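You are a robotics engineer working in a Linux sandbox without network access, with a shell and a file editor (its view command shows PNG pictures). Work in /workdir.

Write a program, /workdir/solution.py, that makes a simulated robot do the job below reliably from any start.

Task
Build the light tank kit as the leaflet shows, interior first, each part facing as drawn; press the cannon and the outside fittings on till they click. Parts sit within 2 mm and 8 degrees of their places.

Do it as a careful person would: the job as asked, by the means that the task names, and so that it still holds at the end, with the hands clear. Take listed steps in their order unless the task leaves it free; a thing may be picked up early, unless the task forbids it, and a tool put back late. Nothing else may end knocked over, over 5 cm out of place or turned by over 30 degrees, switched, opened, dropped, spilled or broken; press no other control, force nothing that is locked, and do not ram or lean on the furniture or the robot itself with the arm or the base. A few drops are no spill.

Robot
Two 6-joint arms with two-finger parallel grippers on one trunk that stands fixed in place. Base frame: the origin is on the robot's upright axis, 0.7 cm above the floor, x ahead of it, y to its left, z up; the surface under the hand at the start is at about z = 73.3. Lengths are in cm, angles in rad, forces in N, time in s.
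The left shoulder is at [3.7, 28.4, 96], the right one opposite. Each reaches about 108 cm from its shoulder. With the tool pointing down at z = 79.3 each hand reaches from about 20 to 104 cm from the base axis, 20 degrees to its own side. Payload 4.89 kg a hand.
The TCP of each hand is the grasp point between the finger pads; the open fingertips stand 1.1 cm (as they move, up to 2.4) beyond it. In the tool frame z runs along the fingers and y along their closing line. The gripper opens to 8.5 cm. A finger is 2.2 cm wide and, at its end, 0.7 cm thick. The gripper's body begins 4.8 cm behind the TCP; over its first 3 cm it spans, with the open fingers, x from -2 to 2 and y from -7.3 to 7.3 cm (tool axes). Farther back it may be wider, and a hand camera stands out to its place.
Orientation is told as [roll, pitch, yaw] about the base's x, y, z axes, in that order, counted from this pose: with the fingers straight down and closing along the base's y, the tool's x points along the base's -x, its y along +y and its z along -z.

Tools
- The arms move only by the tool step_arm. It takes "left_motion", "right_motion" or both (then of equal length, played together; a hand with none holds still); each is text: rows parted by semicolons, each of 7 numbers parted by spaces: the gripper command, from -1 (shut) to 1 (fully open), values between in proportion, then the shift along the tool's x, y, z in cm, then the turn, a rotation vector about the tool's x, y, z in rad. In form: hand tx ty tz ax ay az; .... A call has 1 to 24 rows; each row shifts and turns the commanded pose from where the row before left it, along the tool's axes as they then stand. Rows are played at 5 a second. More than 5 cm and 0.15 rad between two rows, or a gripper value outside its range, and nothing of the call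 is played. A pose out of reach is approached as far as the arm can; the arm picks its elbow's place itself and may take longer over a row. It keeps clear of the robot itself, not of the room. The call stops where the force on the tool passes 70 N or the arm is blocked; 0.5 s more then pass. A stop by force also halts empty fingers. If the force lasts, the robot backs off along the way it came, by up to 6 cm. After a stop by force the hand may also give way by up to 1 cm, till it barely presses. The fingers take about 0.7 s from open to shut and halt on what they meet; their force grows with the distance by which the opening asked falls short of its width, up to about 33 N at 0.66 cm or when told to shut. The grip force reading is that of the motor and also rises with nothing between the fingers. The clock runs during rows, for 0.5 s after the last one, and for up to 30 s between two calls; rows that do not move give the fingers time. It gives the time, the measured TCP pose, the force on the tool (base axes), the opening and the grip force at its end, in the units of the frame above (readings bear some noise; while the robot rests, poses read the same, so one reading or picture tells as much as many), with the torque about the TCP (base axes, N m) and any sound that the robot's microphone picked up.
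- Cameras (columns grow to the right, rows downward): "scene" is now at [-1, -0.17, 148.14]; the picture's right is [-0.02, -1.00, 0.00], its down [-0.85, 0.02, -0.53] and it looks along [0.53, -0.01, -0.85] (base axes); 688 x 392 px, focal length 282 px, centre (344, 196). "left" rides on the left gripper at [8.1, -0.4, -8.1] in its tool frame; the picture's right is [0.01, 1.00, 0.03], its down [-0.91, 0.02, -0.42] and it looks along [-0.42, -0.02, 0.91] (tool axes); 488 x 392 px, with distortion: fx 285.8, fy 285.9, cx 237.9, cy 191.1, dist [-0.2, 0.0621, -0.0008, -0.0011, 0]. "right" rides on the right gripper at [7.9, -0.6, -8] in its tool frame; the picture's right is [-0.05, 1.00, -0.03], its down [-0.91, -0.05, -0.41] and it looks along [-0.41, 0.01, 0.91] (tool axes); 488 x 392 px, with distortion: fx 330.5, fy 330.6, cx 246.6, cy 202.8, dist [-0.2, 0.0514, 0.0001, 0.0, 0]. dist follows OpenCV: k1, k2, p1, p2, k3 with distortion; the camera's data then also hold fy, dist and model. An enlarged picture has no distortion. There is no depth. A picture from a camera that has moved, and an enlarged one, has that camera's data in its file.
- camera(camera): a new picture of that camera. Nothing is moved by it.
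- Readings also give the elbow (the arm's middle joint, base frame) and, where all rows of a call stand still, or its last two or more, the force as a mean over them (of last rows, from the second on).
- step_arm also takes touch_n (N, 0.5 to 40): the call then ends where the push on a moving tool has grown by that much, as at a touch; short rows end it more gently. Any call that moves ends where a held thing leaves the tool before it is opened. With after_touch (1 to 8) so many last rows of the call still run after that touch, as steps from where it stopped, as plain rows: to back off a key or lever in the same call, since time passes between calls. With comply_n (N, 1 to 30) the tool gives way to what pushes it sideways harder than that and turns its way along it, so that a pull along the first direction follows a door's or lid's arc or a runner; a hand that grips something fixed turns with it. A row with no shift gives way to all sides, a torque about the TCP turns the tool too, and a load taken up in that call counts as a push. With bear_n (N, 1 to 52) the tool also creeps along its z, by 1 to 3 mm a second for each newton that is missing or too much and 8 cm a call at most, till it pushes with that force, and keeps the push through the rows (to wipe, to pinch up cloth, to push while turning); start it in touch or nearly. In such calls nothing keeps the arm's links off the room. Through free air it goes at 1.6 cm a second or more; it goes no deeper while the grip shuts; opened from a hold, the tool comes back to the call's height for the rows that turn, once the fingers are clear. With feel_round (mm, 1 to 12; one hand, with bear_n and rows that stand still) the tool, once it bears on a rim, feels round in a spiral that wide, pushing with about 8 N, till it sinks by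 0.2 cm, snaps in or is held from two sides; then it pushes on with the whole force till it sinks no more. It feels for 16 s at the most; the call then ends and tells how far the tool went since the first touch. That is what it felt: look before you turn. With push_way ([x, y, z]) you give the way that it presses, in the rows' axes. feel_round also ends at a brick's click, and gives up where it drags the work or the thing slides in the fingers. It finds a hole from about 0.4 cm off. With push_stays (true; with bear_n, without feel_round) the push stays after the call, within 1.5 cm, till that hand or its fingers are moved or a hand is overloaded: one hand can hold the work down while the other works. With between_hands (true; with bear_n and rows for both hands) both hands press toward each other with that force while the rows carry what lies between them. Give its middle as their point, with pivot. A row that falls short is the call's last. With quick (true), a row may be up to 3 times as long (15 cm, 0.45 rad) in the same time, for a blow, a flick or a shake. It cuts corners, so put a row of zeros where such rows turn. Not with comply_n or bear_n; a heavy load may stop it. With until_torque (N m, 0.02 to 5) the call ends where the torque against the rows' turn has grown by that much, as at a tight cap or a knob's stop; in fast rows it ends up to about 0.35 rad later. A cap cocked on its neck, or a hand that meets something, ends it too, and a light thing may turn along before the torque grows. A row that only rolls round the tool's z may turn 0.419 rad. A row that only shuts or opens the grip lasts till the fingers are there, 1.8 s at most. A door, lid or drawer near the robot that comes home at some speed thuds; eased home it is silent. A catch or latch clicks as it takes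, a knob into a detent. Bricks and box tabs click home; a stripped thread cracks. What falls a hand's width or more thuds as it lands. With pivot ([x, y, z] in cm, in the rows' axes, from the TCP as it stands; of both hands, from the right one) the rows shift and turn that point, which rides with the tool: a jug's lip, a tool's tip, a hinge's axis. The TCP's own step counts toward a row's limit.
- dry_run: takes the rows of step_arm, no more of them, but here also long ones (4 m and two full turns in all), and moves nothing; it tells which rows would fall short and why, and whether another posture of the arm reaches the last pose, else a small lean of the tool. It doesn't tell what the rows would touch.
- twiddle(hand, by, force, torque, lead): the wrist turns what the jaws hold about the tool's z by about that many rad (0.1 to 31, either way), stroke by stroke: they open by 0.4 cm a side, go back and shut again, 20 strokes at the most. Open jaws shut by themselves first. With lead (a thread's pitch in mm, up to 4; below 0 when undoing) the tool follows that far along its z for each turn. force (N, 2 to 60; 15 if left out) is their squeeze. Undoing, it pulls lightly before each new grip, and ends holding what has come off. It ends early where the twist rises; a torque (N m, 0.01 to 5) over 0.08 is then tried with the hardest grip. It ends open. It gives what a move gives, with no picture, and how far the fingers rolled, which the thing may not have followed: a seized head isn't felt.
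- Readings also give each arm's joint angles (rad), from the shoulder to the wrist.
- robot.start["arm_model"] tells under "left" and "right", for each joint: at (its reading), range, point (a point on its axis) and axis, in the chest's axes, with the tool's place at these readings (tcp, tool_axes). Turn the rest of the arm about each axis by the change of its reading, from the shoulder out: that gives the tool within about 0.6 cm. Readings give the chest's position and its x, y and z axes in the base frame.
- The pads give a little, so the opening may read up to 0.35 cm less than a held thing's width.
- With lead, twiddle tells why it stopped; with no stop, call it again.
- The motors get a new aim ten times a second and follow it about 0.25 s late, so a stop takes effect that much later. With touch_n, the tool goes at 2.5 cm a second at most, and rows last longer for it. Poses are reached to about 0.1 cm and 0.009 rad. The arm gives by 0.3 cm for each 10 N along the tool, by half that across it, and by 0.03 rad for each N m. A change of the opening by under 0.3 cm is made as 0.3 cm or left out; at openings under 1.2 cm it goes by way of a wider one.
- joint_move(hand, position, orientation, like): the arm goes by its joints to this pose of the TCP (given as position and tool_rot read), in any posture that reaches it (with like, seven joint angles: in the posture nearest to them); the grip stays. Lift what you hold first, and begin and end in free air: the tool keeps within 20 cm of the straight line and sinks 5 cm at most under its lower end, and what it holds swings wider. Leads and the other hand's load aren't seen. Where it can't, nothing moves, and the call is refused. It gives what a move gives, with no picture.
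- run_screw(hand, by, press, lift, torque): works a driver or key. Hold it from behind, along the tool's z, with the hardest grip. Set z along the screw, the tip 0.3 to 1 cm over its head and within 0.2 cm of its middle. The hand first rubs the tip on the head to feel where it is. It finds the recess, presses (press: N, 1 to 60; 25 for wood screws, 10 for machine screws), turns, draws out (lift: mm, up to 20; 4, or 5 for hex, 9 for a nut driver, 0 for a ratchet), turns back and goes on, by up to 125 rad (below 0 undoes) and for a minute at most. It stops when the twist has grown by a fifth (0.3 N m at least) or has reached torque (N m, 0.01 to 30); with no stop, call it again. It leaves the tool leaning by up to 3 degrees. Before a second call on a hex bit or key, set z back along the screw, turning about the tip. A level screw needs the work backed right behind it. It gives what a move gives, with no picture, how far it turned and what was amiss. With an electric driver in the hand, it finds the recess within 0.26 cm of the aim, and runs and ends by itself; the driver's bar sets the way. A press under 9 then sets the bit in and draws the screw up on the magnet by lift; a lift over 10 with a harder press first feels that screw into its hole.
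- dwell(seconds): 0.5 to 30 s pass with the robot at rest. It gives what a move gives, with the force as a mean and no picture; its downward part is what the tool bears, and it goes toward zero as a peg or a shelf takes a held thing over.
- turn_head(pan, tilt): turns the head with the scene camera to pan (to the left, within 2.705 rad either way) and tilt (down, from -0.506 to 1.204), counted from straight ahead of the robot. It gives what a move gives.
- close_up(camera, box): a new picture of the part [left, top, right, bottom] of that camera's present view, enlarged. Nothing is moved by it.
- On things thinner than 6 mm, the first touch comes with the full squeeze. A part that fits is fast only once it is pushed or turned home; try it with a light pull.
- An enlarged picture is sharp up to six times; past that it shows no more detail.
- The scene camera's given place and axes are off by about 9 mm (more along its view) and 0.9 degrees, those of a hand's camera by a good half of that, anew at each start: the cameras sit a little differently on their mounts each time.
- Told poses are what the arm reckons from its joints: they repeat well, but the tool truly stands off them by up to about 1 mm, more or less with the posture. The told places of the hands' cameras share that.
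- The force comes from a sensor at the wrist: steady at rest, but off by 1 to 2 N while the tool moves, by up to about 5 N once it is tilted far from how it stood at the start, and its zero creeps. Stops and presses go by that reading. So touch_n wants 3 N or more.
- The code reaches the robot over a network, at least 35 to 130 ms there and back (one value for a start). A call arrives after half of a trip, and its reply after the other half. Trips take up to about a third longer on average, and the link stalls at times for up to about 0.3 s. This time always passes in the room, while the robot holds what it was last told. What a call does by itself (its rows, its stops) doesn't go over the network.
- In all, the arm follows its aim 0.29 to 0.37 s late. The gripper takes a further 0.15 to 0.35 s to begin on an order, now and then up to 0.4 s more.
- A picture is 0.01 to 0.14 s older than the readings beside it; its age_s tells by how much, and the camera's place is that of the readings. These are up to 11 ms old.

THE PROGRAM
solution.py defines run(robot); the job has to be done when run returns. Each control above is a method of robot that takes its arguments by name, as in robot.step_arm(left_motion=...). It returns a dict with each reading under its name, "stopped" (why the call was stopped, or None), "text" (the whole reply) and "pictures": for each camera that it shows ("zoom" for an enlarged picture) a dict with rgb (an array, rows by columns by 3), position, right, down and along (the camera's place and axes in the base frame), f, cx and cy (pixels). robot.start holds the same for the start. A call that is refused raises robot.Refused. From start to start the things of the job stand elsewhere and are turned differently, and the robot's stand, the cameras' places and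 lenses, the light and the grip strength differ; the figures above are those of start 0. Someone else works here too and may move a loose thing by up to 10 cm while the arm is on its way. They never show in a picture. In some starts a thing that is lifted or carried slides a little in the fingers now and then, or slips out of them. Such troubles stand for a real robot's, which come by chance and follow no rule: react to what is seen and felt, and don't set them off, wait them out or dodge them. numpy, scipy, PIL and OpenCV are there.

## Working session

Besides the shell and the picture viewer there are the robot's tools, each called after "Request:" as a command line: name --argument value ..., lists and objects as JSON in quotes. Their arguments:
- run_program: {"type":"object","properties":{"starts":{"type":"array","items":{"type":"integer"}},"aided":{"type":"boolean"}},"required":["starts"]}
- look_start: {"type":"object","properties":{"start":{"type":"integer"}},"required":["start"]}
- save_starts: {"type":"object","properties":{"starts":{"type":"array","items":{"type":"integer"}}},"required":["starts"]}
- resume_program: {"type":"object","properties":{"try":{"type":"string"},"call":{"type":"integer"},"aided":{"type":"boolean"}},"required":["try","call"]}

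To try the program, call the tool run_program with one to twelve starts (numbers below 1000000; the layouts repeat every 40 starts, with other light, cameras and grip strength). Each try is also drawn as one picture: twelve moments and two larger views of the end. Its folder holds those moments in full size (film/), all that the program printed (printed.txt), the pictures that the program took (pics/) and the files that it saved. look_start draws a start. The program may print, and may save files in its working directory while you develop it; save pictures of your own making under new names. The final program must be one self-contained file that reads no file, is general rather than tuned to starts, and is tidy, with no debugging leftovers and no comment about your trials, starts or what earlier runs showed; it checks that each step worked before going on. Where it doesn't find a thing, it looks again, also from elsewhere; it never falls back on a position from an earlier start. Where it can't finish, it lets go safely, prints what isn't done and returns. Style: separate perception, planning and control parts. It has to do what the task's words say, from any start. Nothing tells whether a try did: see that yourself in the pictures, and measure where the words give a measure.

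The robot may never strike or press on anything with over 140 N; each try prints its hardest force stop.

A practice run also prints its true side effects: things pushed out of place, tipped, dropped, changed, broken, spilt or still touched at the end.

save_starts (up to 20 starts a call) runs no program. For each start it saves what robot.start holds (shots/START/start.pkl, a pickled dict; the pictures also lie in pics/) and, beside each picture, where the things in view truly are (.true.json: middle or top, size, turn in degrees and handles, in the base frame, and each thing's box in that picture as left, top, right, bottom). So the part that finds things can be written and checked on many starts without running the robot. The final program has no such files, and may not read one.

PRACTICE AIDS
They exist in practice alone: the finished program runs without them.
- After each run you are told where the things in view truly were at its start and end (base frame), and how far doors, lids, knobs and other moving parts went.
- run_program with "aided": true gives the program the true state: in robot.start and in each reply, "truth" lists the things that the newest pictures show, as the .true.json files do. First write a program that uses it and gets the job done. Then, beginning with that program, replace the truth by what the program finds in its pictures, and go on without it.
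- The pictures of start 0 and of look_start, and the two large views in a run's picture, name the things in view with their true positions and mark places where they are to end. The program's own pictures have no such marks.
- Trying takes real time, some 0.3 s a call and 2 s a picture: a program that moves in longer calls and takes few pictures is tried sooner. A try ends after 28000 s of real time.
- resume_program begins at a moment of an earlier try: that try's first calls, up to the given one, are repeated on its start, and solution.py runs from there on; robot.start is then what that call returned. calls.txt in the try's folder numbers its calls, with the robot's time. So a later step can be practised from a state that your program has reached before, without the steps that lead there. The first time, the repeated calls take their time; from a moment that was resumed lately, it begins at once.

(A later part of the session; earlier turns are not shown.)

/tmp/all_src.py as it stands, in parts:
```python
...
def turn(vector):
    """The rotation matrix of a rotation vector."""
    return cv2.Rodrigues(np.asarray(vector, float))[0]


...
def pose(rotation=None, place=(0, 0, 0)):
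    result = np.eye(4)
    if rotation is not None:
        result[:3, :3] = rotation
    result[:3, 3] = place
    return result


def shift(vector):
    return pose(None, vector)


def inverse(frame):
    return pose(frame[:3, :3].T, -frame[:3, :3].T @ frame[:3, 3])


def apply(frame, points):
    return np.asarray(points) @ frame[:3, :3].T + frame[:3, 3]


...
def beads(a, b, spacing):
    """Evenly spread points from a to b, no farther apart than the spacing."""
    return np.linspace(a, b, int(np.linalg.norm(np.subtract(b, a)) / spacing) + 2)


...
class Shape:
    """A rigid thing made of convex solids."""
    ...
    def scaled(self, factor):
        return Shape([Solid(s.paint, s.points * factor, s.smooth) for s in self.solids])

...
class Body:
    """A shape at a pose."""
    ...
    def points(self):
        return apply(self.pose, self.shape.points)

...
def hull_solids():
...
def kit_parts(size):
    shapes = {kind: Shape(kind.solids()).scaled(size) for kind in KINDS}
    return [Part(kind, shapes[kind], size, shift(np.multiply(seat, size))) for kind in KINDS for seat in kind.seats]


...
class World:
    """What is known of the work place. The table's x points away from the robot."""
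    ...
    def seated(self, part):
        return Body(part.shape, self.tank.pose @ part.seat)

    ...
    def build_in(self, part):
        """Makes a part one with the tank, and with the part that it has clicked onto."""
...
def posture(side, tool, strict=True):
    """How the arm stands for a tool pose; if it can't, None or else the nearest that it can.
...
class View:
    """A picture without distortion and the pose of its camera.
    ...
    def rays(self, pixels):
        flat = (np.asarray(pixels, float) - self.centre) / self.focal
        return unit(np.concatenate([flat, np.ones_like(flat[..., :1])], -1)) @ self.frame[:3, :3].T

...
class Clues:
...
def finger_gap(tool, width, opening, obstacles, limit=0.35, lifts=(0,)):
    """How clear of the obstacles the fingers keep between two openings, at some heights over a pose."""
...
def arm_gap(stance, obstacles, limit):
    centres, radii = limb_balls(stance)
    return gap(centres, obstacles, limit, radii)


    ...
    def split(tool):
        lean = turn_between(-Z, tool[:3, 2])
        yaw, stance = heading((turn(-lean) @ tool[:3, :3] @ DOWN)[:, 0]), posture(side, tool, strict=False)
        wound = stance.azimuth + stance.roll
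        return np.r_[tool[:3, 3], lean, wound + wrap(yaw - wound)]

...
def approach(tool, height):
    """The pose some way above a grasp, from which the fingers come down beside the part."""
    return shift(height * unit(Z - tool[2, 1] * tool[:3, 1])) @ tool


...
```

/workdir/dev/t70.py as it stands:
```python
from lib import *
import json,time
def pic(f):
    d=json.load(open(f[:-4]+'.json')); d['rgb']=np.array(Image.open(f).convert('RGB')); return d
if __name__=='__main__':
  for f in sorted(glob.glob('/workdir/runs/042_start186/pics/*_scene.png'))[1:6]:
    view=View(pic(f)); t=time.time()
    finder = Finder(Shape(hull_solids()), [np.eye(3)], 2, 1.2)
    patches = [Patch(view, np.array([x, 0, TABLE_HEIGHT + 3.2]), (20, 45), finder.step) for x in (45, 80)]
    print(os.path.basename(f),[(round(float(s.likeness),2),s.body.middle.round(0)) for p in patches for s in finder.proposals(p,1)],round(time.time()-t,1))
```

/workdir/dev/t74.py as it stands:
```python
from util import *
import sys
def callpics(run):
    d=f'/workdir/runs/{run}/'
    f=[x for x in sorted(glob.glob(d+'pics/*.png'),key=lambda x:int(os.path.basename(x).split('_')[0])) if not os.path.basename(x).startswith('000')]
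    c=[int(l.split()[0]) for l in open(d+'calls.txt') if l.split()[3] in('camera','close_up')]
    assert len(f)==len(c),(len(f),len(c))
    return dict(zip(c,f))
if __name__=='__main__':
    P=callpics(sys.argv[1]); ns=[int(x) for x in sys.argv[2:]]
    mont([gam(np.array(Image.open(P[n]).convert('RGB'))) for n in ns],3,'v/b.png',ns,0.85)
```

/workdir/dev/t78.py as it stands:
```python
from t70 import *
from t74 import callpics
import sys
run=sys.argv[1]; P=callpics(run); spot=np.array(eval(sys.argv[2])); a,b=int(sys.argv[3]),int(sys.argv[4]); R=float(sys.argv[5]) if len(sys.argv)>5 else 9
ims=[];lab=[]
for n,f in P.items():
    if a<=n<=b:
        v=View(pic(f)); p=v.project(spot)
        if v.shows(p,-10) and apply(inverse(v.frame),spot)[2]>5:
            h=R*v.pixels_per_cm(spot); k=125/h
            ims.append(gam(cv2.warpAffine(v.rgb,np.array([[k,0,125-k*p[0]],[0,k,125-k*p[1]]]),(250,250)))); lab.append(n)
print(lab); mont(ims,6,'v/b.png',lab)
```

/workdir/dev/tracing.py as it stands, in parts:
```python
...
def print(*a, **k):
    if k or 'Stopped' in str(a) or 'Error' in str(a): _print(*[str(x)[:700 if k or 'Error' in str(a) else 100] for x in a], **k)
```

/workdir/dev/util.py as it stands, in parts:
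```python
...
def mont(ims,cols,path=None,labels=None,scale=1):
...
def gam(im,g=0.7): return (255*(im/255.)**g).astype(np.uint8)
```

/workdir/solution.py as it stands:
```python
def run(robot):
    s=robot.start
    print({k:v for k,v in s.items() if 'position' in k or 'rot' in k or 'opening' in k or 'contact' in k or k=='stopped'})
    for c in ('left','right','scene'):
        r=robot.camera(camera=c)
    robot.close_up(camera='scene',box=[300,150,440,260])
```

```bash
cd /workdir/dev; cp final_j.py ../solution.py; sed -n 1,91p src/e_robot.py; sed -n 1,26p src/i_motion.py; sed -n 42,84p src/i_motion.py; sed -n 96,104p src/i_motion.py
```

```text
# ======================================================================================
# Shapes: the robot
# ======================================================================================

OUTWARD = {'left': 1, 'right': -1}
DOWN = np.diag([-1.0, 1.0, -1.0])    # the tool's axes when its fingers point straight down
WIDEST = 8.5
UPPER_ARM, FOREARM, WRIST_OFFSET, WRIST_LINK, TOOL_LENGTH = 42.5, 39.2, 13.4, 10.0, 24.2
CAMERA_PLACE, CAMERA_END, CAMERA_RADIUS = np.array([8.0, -0.5, -8.0]), np.array([8.5, 0, -9.3]), 2.4
TRUNK = Body(Shape([block('black', (-20, 16), 53, (0, 81))]), np.eye(4))
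NECK = Body(Shape([rod('black', 7, 81, 160, facets=8)]), np.eye(4))

Posture = namedtuple('Posture', 'azimuth stretch roll limbs')


def posture(side, tool, strict=True):
    """How the arm stands for a tool pose; if it can't, None or else the nearest that it can.

    Stretch is the cosine of the elbow's angle; limbs are (end, end, radius), the upper arm first.
    """
    base = np.array([6.0, 42.0 * OUTWARD[side], 96.0])
    along = tool[:3, 2]
    wrist = tool[:3, 3] - TOOL_LENGTH * along
    distance = max(np.linalg.norm((wrist - base)[:2]), WRIST_OFFSET)
    azimuth = heading(wrist - base) + OUTWARD[side] * np.arcsin(WRIST_OFFSET / distance)
    ahead, left = turn(Z * azimuth).T[:2]
    inward, link = -OUTWARD[side] * left, unit(np.cross(along, left))
    hinge = wrist - WRIST_LINK * link
    forward, upward = (hinge - base) @ ahead, hinge[2] - base[2]
    stretch = (forward ** 2 + upward ** 2 - UPPER_ARM ** 2 - FOREARM ** 2) / (2 * UPPER_ARM * FOREARM)
    roll = np.arctan2(np.cross(link, tool[:3, 0]) @ along, -link @ tool[:3, 0])
    if strict and not (distance > WRIST_OFFSET + 2 and -0.9 < stretch < 0.98 and abs(roll) < 2.98):
        return None
    stretch = np.clip(stretch, -1, 1)
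    rise = np.arctan2(upward, forward) + np.arctan2(np.sqrt(1 - stretch ** 2), UPPER_ARM / FOREARM + stretch)
    elbow = base + UPPER_ARM * (np.cos(rise) * ahead + np.sin(rise) * Z)
    limbs = [(base + 13.8 * inward, elbow + 13.8 * inward, 5.5),
             (elbow + 2 * inward, elbow + 14 * inward, 5.5),
             (elbow + 0.7 * inward, hinge - 12.7 * inward, 4.0),
             (hinge - 14.7 * inward, hinge, 4.0),
             (hinge - link, wrist + link, 4.0),
             (wrist - 2 * along, wrist + 12.5 * along, 4.3),
             (*apply(tool, [(3, 0, -13), CAMERA_END]), CAMERA_RADIUS)]
    return Posture(azimuth, stretch, roll, limbs)


def fingertip(opening):
    """How far the fingertips stand beyond the TCP."""
    return np.sqrt(5.75 ** 2 - (opening / 2 - 0.55) ** 2) - 3.3


def finger_pieces(opening):
    """A finger's pad and links, each as a half width and an outline in the tool's y and z."""
    y, z = opening / 2, fingertip(opening)
    crank = (5.6 + 0.14 * opening, -6.6 - 0.28 * opening)
    return [(1.1, [(y, z), (y + 0.72, z), (y + 0.72, z - 3.75), (y, z - 3.75)]),
            (0.75, [(y + 0.7, z - 0.5), (y + 1.35, z - 0.9), (y + 3.05, z - 4.9), (y + 0.1, z - 4.9)]),
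            (1.95, [(y + 0.1, z - 4.3), (y + 0.75, z - 3.75), (y + 1.4, z - 4.3), (2.0, -7.9), (0.6, -7.9)]),
            (1.4, [(y + 1.5, z - 4.6), (y + 3.05, z - 4.9), crank, (3.0, -8.9)])]


@lru_cache
def gripper_shape(opening):
    return Shape([Solid('black', [(x, side * y, z) for y, z in outline for x in (-half, half)])
                  for half, outline in finger_pieces(opening) for side in SIDES])


@lru_cache
def gripper_points(*openings):
    """Points all over the fingers at each of the openings, and on the palm."""
    points = [(x, y, -6.0) for x in (-2, 0, 2) for y in (-2, 0, 2)]
    for half, outline in itertools.chain(*map(finger_pieces, openings)):
        fine = half < 1.2
        for a, b in zip(outline, outline[1:] + outline[:1]):
            points += [(x, side * y, z) for y, z in beads(a, b, 0.5 if fine else 1.5)[1:]
                       for x in beads(-half, half, 0.8 if fine else 2) for side in SIDES]
    return np.array(points)


def elbow_body(side, tool):
    return Body(Shape([block('grey', 1, 1, 1)]), shift(posture(side, tool, strict=False).limbs[1][0]))


def arm_bodies(side, tool, opening):
    """The arm and its gripper, as things that hide or hinder."""
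    stance = posture(side, tool)
    limbs = [rod('grey', radius + 0.5, -radius, np.linalg.norm(b - a) + radius, unit(b - a), 8).at(*a)
             for a, b, radius in (stance.limbs if stance else [])]
    return [Body(gripper_shape(round(opening, 1)), tool)] + ([Body(Shape(limbs), np.eye(4))] if limbs else [])


# ======================================================================================
# Planning: clearances, routes and viewpoints
# ======================================================================================

STEEPEST = 1.13    # how far the tool may lean
APPROACH = 4.5     # from how far the fingers come straight at a part
LIFTED = 92.0      # a height of the TCP at which a load passes over the kit
HIGHEST = 110.0    # a height of the TCP at which the wrist stays under the lamp
# How the tool leans and stands aside so as to touch with the flat of its fingertips or with their edge.
TOUCHES = ((0, 0), (0, 0.45), (0, -0.45), (0.3, 1.1), (-0.3, -1.1), (0.6, 1.1), (-0.6, -1.1), (0.9, 1.1), (-0.9, -1.1))


def tilt(tool):
    return np.arccos(np.clip(-tool[2, 2], -1, 1))


def finger_gap(tool, width, opening, obstacles, limit=0.35, lifts=(0,)):
    """How clear of the obstacles the fingers keep between two openings, at some heights over a pose."""
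    fingers = Body(gripper_shape(round(opening, 2)), tool)
    near = [body for body in obstacles if body.is_near(fingers.middle, fingers.shape.radius)]
    corners = np.vstack([body.points for body in near] + [np.zeros((0, 3))])
    points = apply(tool, gripper_points(round(width, 2), round(opening, 2)))
    ways = np.array([(approach(tool, lift) - tool)[:3, 3] for lift in lifts])[:, None]
    return min(gap(np.vstack(points + ways), near, limit), gap(np.vstack(corners - ways), [fingers], limit))


def limb_balls(stance):
    chains = [(beads(a, b, 2.0), radius) for a, b, radius in stance.limbs]
    return np.vstack([chain for chain, _ in chains]), np.concatenate([[r] * len(chain) for chain, r in chains])


def arm_gap(stance, obstacles, limit):
    centres, radii = limb_balls(stance)
    return gap(centres, obstacles, limit, radii)


def strain(side, tool, obstacles):
    """How awkward it is for an arm to work at a tool pose; infinite where it can't."""
    if tilt(tool) > STEEPEST:
        return np.inf
    stance, lifted = posture(side, tool), posture(side, shift(Z * np.clip(LIFTED - tool[2, 3], 0, 8)) @ tool)
    if not stance or not lifted or abs(stance.roll) > 2.85:
        return np.inf
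    room = min(arm_gap(stance, obstacles, 3.0), arm_gap(lifted, obstacles, 3.0))
    if room < 1.0:
        return np.inf
    return (2 * tilt(tool) ** 2 + 0.05 * abs(stance.roll) + 0.2 * (1 + stance.stretch)
            + 5 * max(stance.stretch - 0.85, -0.8 - stance.stretch, 0) + 0.3 * (3.0 - room))


def glide(side, start, goal, stride, swing=0.13):
    """Poses on the straight way to a goal, the hand rolling round the way that the wrist can."""
    def split(tool):
        lean = turn_between(-Z, tool[:3, 2])
        yaw, stance = heading((turn(-lean) @ tool[:3, :3] @ DOWN)[:, 0]), posture(side, tool, strict=False)
        wound = stance.azimuth + stance.roll
        return np.r_[tool[:3, 3], lean, wound + wrap(yaw - wound)]

    first, last = split(start), split(goal)
    way = last - first
    count = max(np.linalg.norm(way[:3]) / stride, (np.linalg.norm(way[3:6]) + abs(way[6])) / swing)
    return [pose(turn(step[3:6]) @ turn(Z * step[6]) @ DOWN, step[:3])
            for step in np.linspace(first, last, int(count) + 2)[1:]]


def glide_through(side, poses, stride):
    return [tool for start, goal in zip(poses, poses[1:]) for tool in glide(side, start, goal, stride)]


def headroom(side, tool, outline, world):
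    """How far a hand stands over the height at which it safely passes the loose parts and, near it, the tank."""
    centres, radii = limb_balls(posture(side, tool, strict=False))
    centres, radii = np.vstack([centres, apply(tool, outline)]), np.r_[radii, np.zeros(len(outline))]
    loose_top = max([world.level + 2.5] + [body.top for body in world.loose()])
    near_tank = world.tank.is_near(centres, radii[:, None] + [3.5, 3.5, np.inf])
    return (centres[:, 2] - radii - np.maximum(loose_top, near_tank * world.tank.top)).min() - 1.5
```

```bash
cd /workdir/dev; cat > t79.py <<'E'
from t70 import *
from t74 import callpics
import json
P=callpics('052_start215')
g=sorted(glob.glob('/workdir/runs/059_start215/pics/*right.png'))[-1]
end=pose(Rotation.from_euler('xyz',[-0.007,-0.063,1.196]).as_matrix()@DOWN,[37.66,-12.69,76.85])
mount=inverse(end)@View(pic(g)).frame
t=View(pic(P[451])).frame@inverse(mount); print(t.round(2))
grasp=shift(-4.5*Z)@t
H=Shape(hull_solids()); size=25.5/np.ptp(H.points[:,0]); print(size,H.low,H.high)
H=H.scaled(size); R=turn(Z*np.radians(-157))
hull=Body(H,pose(R,np.array([48.1,-0.1,76.6])-R@(H.low+H.high)/2))
w=World(None,None,None,hull); w.parts=kit_parts(size)
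for p in w.parts[:-1]: w.build_in(p)
can=w.seated(w.parts[11]); print(can.points[np.argmax(can.points@R[:,0])])
for name,T in (('grasp',grasp),('end',end)):
    for op in (3.75,4.88):
        print(name,op,finger_gap(T,op,op,[can],3),finger_gap(T,op,op,[w.tank],3),finger_gap(T,op,op,[can],3,lifts=beads(0,10,0.5)),arm_gap(posture('right',T),[can],5))
    print(apply(inverse(T),can.points[np.argsort(-can.points@R[:,0])[:8]].mean(0)))
print(View(pic(P[449])).frame@inverse(mount))
mont([gam(np.array(Image.open(f).convert('RGB'))) for f in sorted(glob.glob('/workdir/runs/059_start215/pics/*.png'))[-4:]],2,'v/b.png',list('abcd'),1.0)
E
python t79.py
```

```text
[[ -0.37  -0.93   0.02  39.55]
 [ -0.93   0.37   0.06 -11.9 ]
 [ -0.07   0.    -1.    81.31]
 [  0.     0.     0.     1.  ]]
1.0550268928423665 [-11.79  -6.8    0.  ] [12.38  6.8   5.  ]
[33.868 -6.141 81.991]
grasp 3.75 2.2726840522175387 0.5083889677542701 2.141067421870588 5
grasp 4.88 2.2028211317876787 0.7332787043651207 2.028746646616077 5
[-3.751  7.527 -5.311]
end 3.75 3 0.5619965688007713 3 5
end 4.88 3 0.9831086978390748 3 5
[-5.153  5.995 -5.273]
[[  0.473  -0.865  -0.166  34.53 ]
 [ -0.814  -0.501   0.293 -18.968]
 [ -0.337  -0.003  -0.941  88.388]
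 [  0.      0.      0.      1.   ]]
```

View /workdir/dev/v/b.png

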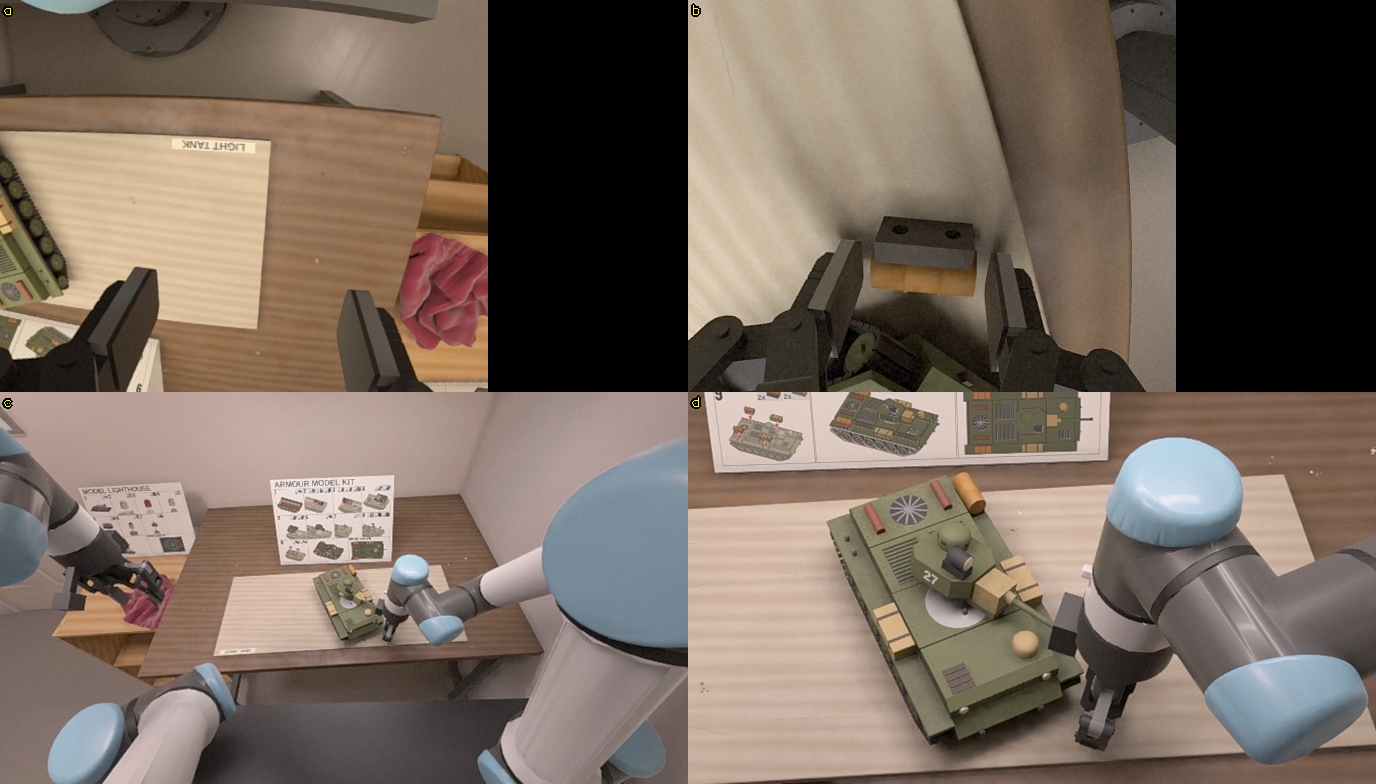

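```bash
cd /workdir/dev; python t78.py 052_start215 "[42,-3,82]" 330 452 9
```

```text
[338, 349, 351, 361, 372, 374, 380, 392, 394, 400]
```

View /workdir/dev/v/b.png

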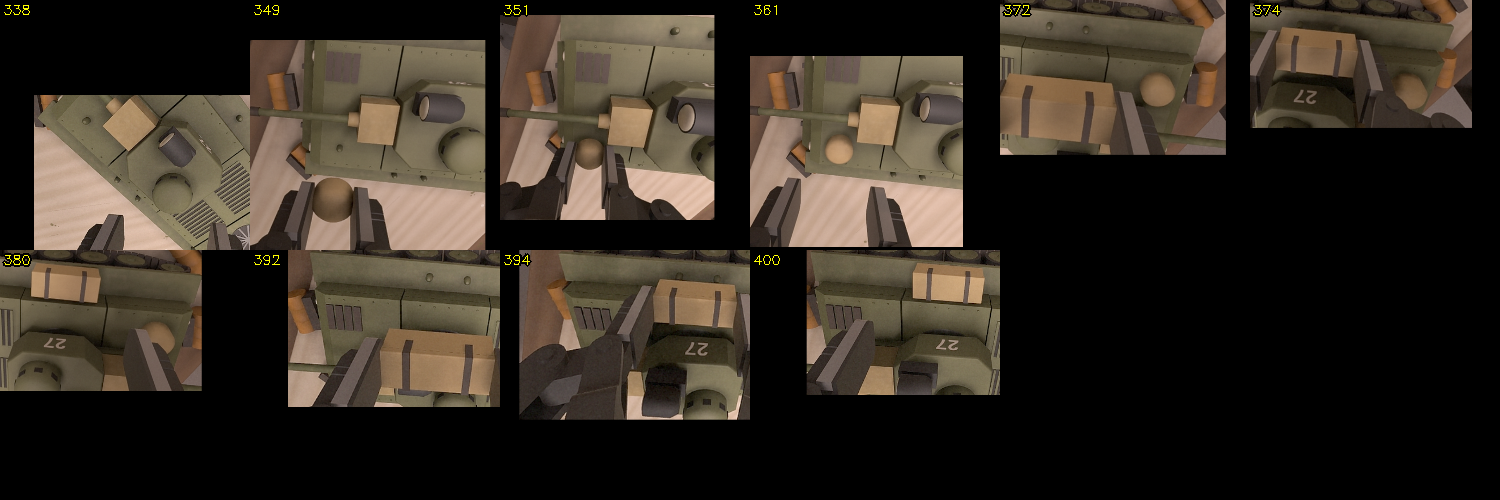

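```bash
cd /workdir/dev; sed -n 400,445p ../runs/052_start215/calls.txt | sed 's/ s step_arm//; s/ s close_up/P/' | tr '\n' ';'; python t74.py 052_start215 402 404 406 408 410 421 423 425 441
```

```text
400 864.4P;401 869.4;402 869.5P;403 871.7;404 871.8P;405 877.4;406 877.5P;407 880.1;408 880.2P;409 894.8;410 894.9P;411 898.2;412 900.2;413 905.8;414 909.7;415 913.9;416 915.7;417 917.2;418 923.2;419 928.7;420 929.9;421 930.0P;422 932.1;423 932.2P;424 938.2;425 938.3P;426 941.5;427 943.3;428 947.4;429 947.7P;430 952.3;431 952.4P;432 955.7;433 956.8;434 958.0;435 959.1;436 960.2;437 961.4;438 963.1;439 965.3;440 967.9;441 968.0P;442 972.3;443 972.4P;444 974.6;445 974.7P;
```

View /workdir/dev/v/b.png

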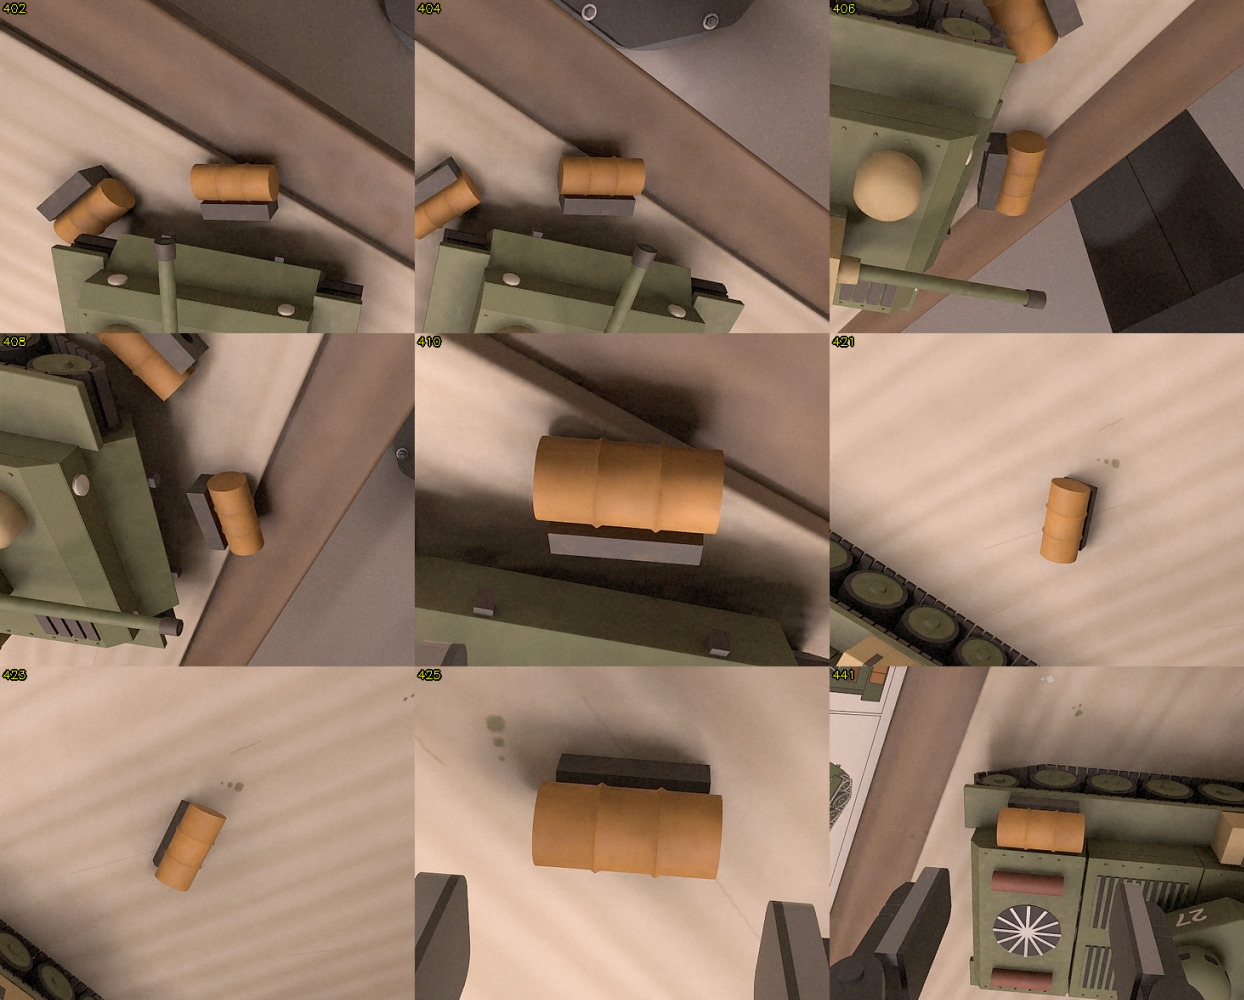

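```bash
cd /workdir/dev; cat > t80.py <<'E'
exec(open('t79.py').read().split("for name,T")[0])
gl=sorted(glob.glob('/workdir/runs/059_start215/pics/*left.png'))[-1]
lm=inverse(pose(Rotation.from_euler('xyz',[0,-0.004,0.002]).as_matrix()@DOWN,[29.86,39.95,108.04]))@View(pic(gl)).frame
print(open(P[410].replace('.png','.json')).read()[:400])
vs=[View(pic(P[n])) for n in (402,404)]
for m in (mount,lm):
  t=View(pic(P[410])).frame@inverse(m); print(t.round(2))
  T=approach(t,-4.5)
  for op in (3.75,4.88):
    print(op,[round(finger_gap(T,op,op,[can],3,lifts=[l]),2) for l in range(0,10)])
  print(apply(inverse(T),can.points[np.argsort(-can.points@R[:,0])[:8]].mean(0)))
v=View(pic(P[410]))
for px in ([145,170],[360,185],[245,265]):
    r=v.rays(px); print(v.eye+r*(75.2-v.eye[2])/r[2])
E
python t80.py
```

```text
[[ -0.37  -0.93   0.02  39.55]
 [ -0.93   0.37   0.06 -11.9 ]
 [ -0.07   0.    -1.    81.31]
 [  0.     0.     0.     1.  ]]
1.0550268928423665 [-11.79  -6.8    0.  ] [12.38  6.8   5.  ]
[33.868 -6.141 81.991]
{"position": [23.84, -12.16, 84.21], "right": [-0.5956, 0.8001, -0.0712], "down": [0.4238, 0.3883, 0.8183], "along": [0.6824, 0.4572, -0.5704], "f": 826.7, "cx": 279.1, "cy": 248.6, "age_s": 0.025}
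[[-0.74 -0.55  0.38 33.28]
 [-0.49  0.84  0.25 -6.66]
 [-0.46 -0.   -0.89 81.43]
 [ 0.    0.    0.    1.  ]]
3.75 [np.float64(1.17), np.float64(1.15), np.float64(1.35), np.float64(1.54), np.float64(1.45), np.float64(1.44), np.float64(1.44), np.float64(1.44), np.float64(1.45), np.float64(1.79)]
4.88 [np.float64(1.28), np.float64(1.55), np.float64(1.83), np.float64(2.1), np.float64(2.01), np.float64(2.01), np.float64(2.01), np.float64(2.01), np.float64(2.03), np.float64(2.35)]
[-3.22   0.26  -4.483]
[[-0.7  -0.59  0.41 32.4 ]
 [-0.48  0.81  0.33 -5.82]
 [-0.53  0.04 -0.85 81.76]
 [ 0.    0.    0.    1.  ]]
3.75 [np.float64(1.42), np.float64(0.89), np.float64(0.52), np.float64(0.8), np.float64(0.52), np.float64(0.4), np.float64(0.29), np.float64(0.33), np.float64(0.72), np.float64(1.33)]
4.88 [np.float64(1.42), np.float64(0.93), np.float64(1.04), np.float64(1.24), np.float64(1.06), np.float64(0.92), np.float64(0.85), np.float64(0.92), np.float64(1.27), np.float64(1.79)]
[-3.613 -0.944 -3.841]
[34.301 -8.036 75.2  ]
[32.168 -5.03  75.2  ]
[35.541 -5.083 75.2  ]
```

```bash
cd /workdir/dev; cat ed.py; grep -n -B8 -A6 "x / z, y / z" src/gg_strays.py; grep -n "next_part\|\.tries" src/*.py tracing.py mkresume.py; grep -n -A6 "def is_near" src/a_geometry.py; grep -n -A10 "^def gap" src/*.py; cat t17.py | head -60
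```

```text
import glob
def sub(f,a,b):
    f=glob.glob(f'/workdir/dev/src/{f}_*.py')[0] if len(f)<3 else f
    s=open(f).read(); assert s.count(a)==1,(f,a,s.count(a)); open(f,'w').write(s.replace(a,b))
def between(f,a,z,b):
    f=glob.glob(f'/workdir/dev/src/{f}_*.py')[0] if len(f)<3 else f
    s=open(f).read(); assert s.count(a)==1,(f,a,s.count(a)); i=s.index(a); j=s.index(z,i+len(a)) if z else len(s); open(f,'w').write(s[:i]+b+s[j:])
45-
46-    def shares(self, sketches, turns, places):
47-        """For many turns of a shape and places of its middle, how much of its edges and its paints show."""
48-        camera, count = inverse(self.view.frame), sketches.EDGES
49-        turns, places = np.float32(camera[:3, :3] @ turns).transpose(0, 2, 1), np.float32(apply(camera, places))
50-        way = ((turns @ places[..., None])[..., 0] @ sketches.ways.T).argmin(1)
51-        x, y, z = np.moveaxis(sketches.points[way] @ turns + places[:, None], -1, 0)
52-        along_x, along_y, along_z = np.moveaxis(sketches.tangents[way] @ turns, -1, 0)
53:        x, y = x / z, y / z
54-        across = np.arctan2(along_x - x[:, :count] * along_z, y[:, :count] * along_z - along_y)
55-        channels = np.hstack([np.round(across * DIRECTIONS / np.pi).astype(int) % DIRECTIONS, sketches.paints[way]])
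56-        cells = tuple(np.clip((flat * self.view.focal + centre) / self.pitch + 1.5, 0, size - 1).astype(int)
57-                      for flat, centre, size in zip((x, y), self.view.centre, self.depths.shape))
58-        values = np.where(z < self.depths[cells] + 0.3, self.maps[(channels, *cells)], 0.15)
59-        return values[:, :count].mean(1), values[:, count:].mean(1)
src/d_kit.py:122:    def next_part(self):
src/l_job.py:24:        while part := self.world.next_part():
src/l_job.py:25:            part.tries += 1
src/l_job.py:26:            if part.tries > self.TRIES:
src/l_job.py:54:        if part is self.world.next_part():
src/l_job.py:56:        if part.built_in and (part.troubled or not self.world.next_part()):
mkresume.py:20:    goal=sum(p.built_in for p in W.parts)+{count}; old=World.next_part
mkresume.py:21:    World.next_part=lambda w: old(w) if sum(p.built_in for p in w.parts)<goal else None
282:    def is_near(self, points, limit):
283-        """Whether each point lies within a limit of the body's bounding box."""
284-        local = (points - self.pose[:3, 3]) @ self.pose[:3, :3]
285-        return ((local > self.shape.low - limit) & (local < self.shape.high + limit)).all(-1)
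286-
287-
288-def gap(points, obstacles, limit, radii=0.0):
src/a_geometry.py:288:def gap(points, obstacles, limit, radii=0.0):
src/a_geometry.py-289-    """The least distance, up to a limit, between balls at the points and the obstacles."""
src/a_geometry.py-290-    least, radii = limit, np.broadcast_to(radii, len(points))
src/a_geometry.py-291-    for body in obstacles:
src/a_geometry.py-292-        near = body.is_near(points, limit + radii[:, None])
src/a_geometry.py-293-        if near.any():
src/a_geometry.py-294-            least = min(least, (body.distance(points[near], limit + radii.max()) - radii[near]).min())
src/a_geometry.py-295-    return least
src/a_geometry.py-296-
src/a_geometry.py-297-
from lib import *
import time
for st in map(int,sys.argv[1:]):
    W=fakeworld(st); rest={k:resting_pose(k,W,W.tank.middle) for k in OUTWARD}; other={'left':'right','right':'left'}
    H={k:arm_bodies(other[k],rest[other[k]],8.5) for k in OUTWARD}; out=[]; T0=time.time(); V=len(sys.argv)<3
    eye=np.array([0,0,148.]); 
    for k in OUTWARD:
        cv=calibration_viewpoints(k,W,H); seq=[rest[k],unhiding_pose(k,W,eye),*cv,rest[k]]
        if len(cv)<6: out.append(f'cal {k} {len(cv)}')
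        for a,b in zip(seq,seq[1:]):
            if route(k,a,b,gripper_points(8.5),W,H[k]) is None: out.append('CALROUTE')
    for p in W.parts:
        for n in range(6):
            rest={k:resting_pose(k,W,p.body.middle) for k in OUTWARD}; H={k:arm_bodies(other[k],rest[other[k]],8.5) for k in OUTWARD}
            t0=time.time(); vp=stereo_viewpoints(p.body,W,H,rest,[])
            if not vp: out.append(p.kind.name+' NOVIEW %s %s'%(p.body.middle.round(),[r[:3,3] for r in rest.values()]))
            t1=time.time(); c=next_move(p,W,H)
            if not c: out.append(p.kind.name+' NOPLAN %s %s %s'%(p.body.middle.round(),p.body.pose[:2,0].round(1),apply(inverse(W.table.pose),p.body.middle)-W.table.shape.low)); W.build_in(p); break
            if isinstance(c,Drag): out.append(p.kind.name+' DRAG'); p.body=p.body.moved(shift(c.way)); continue
            q=c.part; pick=q.body.pose@c.grasp.hold; drop=c.goal.pose@c.grasp.hold; t2=time.time(); ol=np.vstack([gripper_points(round(c.grasp.width,1)),apply(inverse(c.grasp.hold),q.shape.points)])
            R=[route(c.side,pick,drop,ol,W,H[c.side],True),route(c.side,drop,rest[c.side],gripper_points(8.5),W,H[c.side])]
            if vp: k,pr=vp; R+=[route(k,rest[k],pr[0],gripper_points(8.5),W,H[k]),route(k,*pr,gripper_points(8.5),W,H[k]),route(c.side,pr[1] if k==c.side else rest[c.side],pick,gripper_points(8.5),W,H[c.side])]
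            d='%s %s c%.1f t%d/%d %s z%.2f f%.2f o%.1f'%(q.kind.name[:8],c.side[0],c.cost,np.degrees(tilt(pick)),np.degrees(tilt(drop)),'XY'[int(abs(c.grasp.hold[1,1])>.5)],apply(c.grasp.hold,[0,0,fingertip(c.grasp.width)])[2],c.fall,c.opening-c.grasp.width)+('' if c.seats else ' MOVE')+''.join(' NOROUTE%d'%i for i,r in enumerate(R) if r is None)
            if V: print(d,'%.1f %.1f %.1fs'%(t1-t0,t2-t1,time.time()-t2),[r and len(r) for r in R])
            elif 'NOR' in d or (not c.seats and (q is not p or n>1)) or (c.seats and tilt(drop)>.1 and c.cost>6) or t2-t1>25: out.append(d+(' %ds'%(t2-t1))*(t2-t1>25))
            if c.seats: W.build_in(p); break
            q.body=c.goal; q.moves+=1
        else: out.append(p.kind.name+' LOOP'); W.build_in(p)
    print(st,'%.0fs'%(time.time()-T0),'; '.join(out),flush=True)
```

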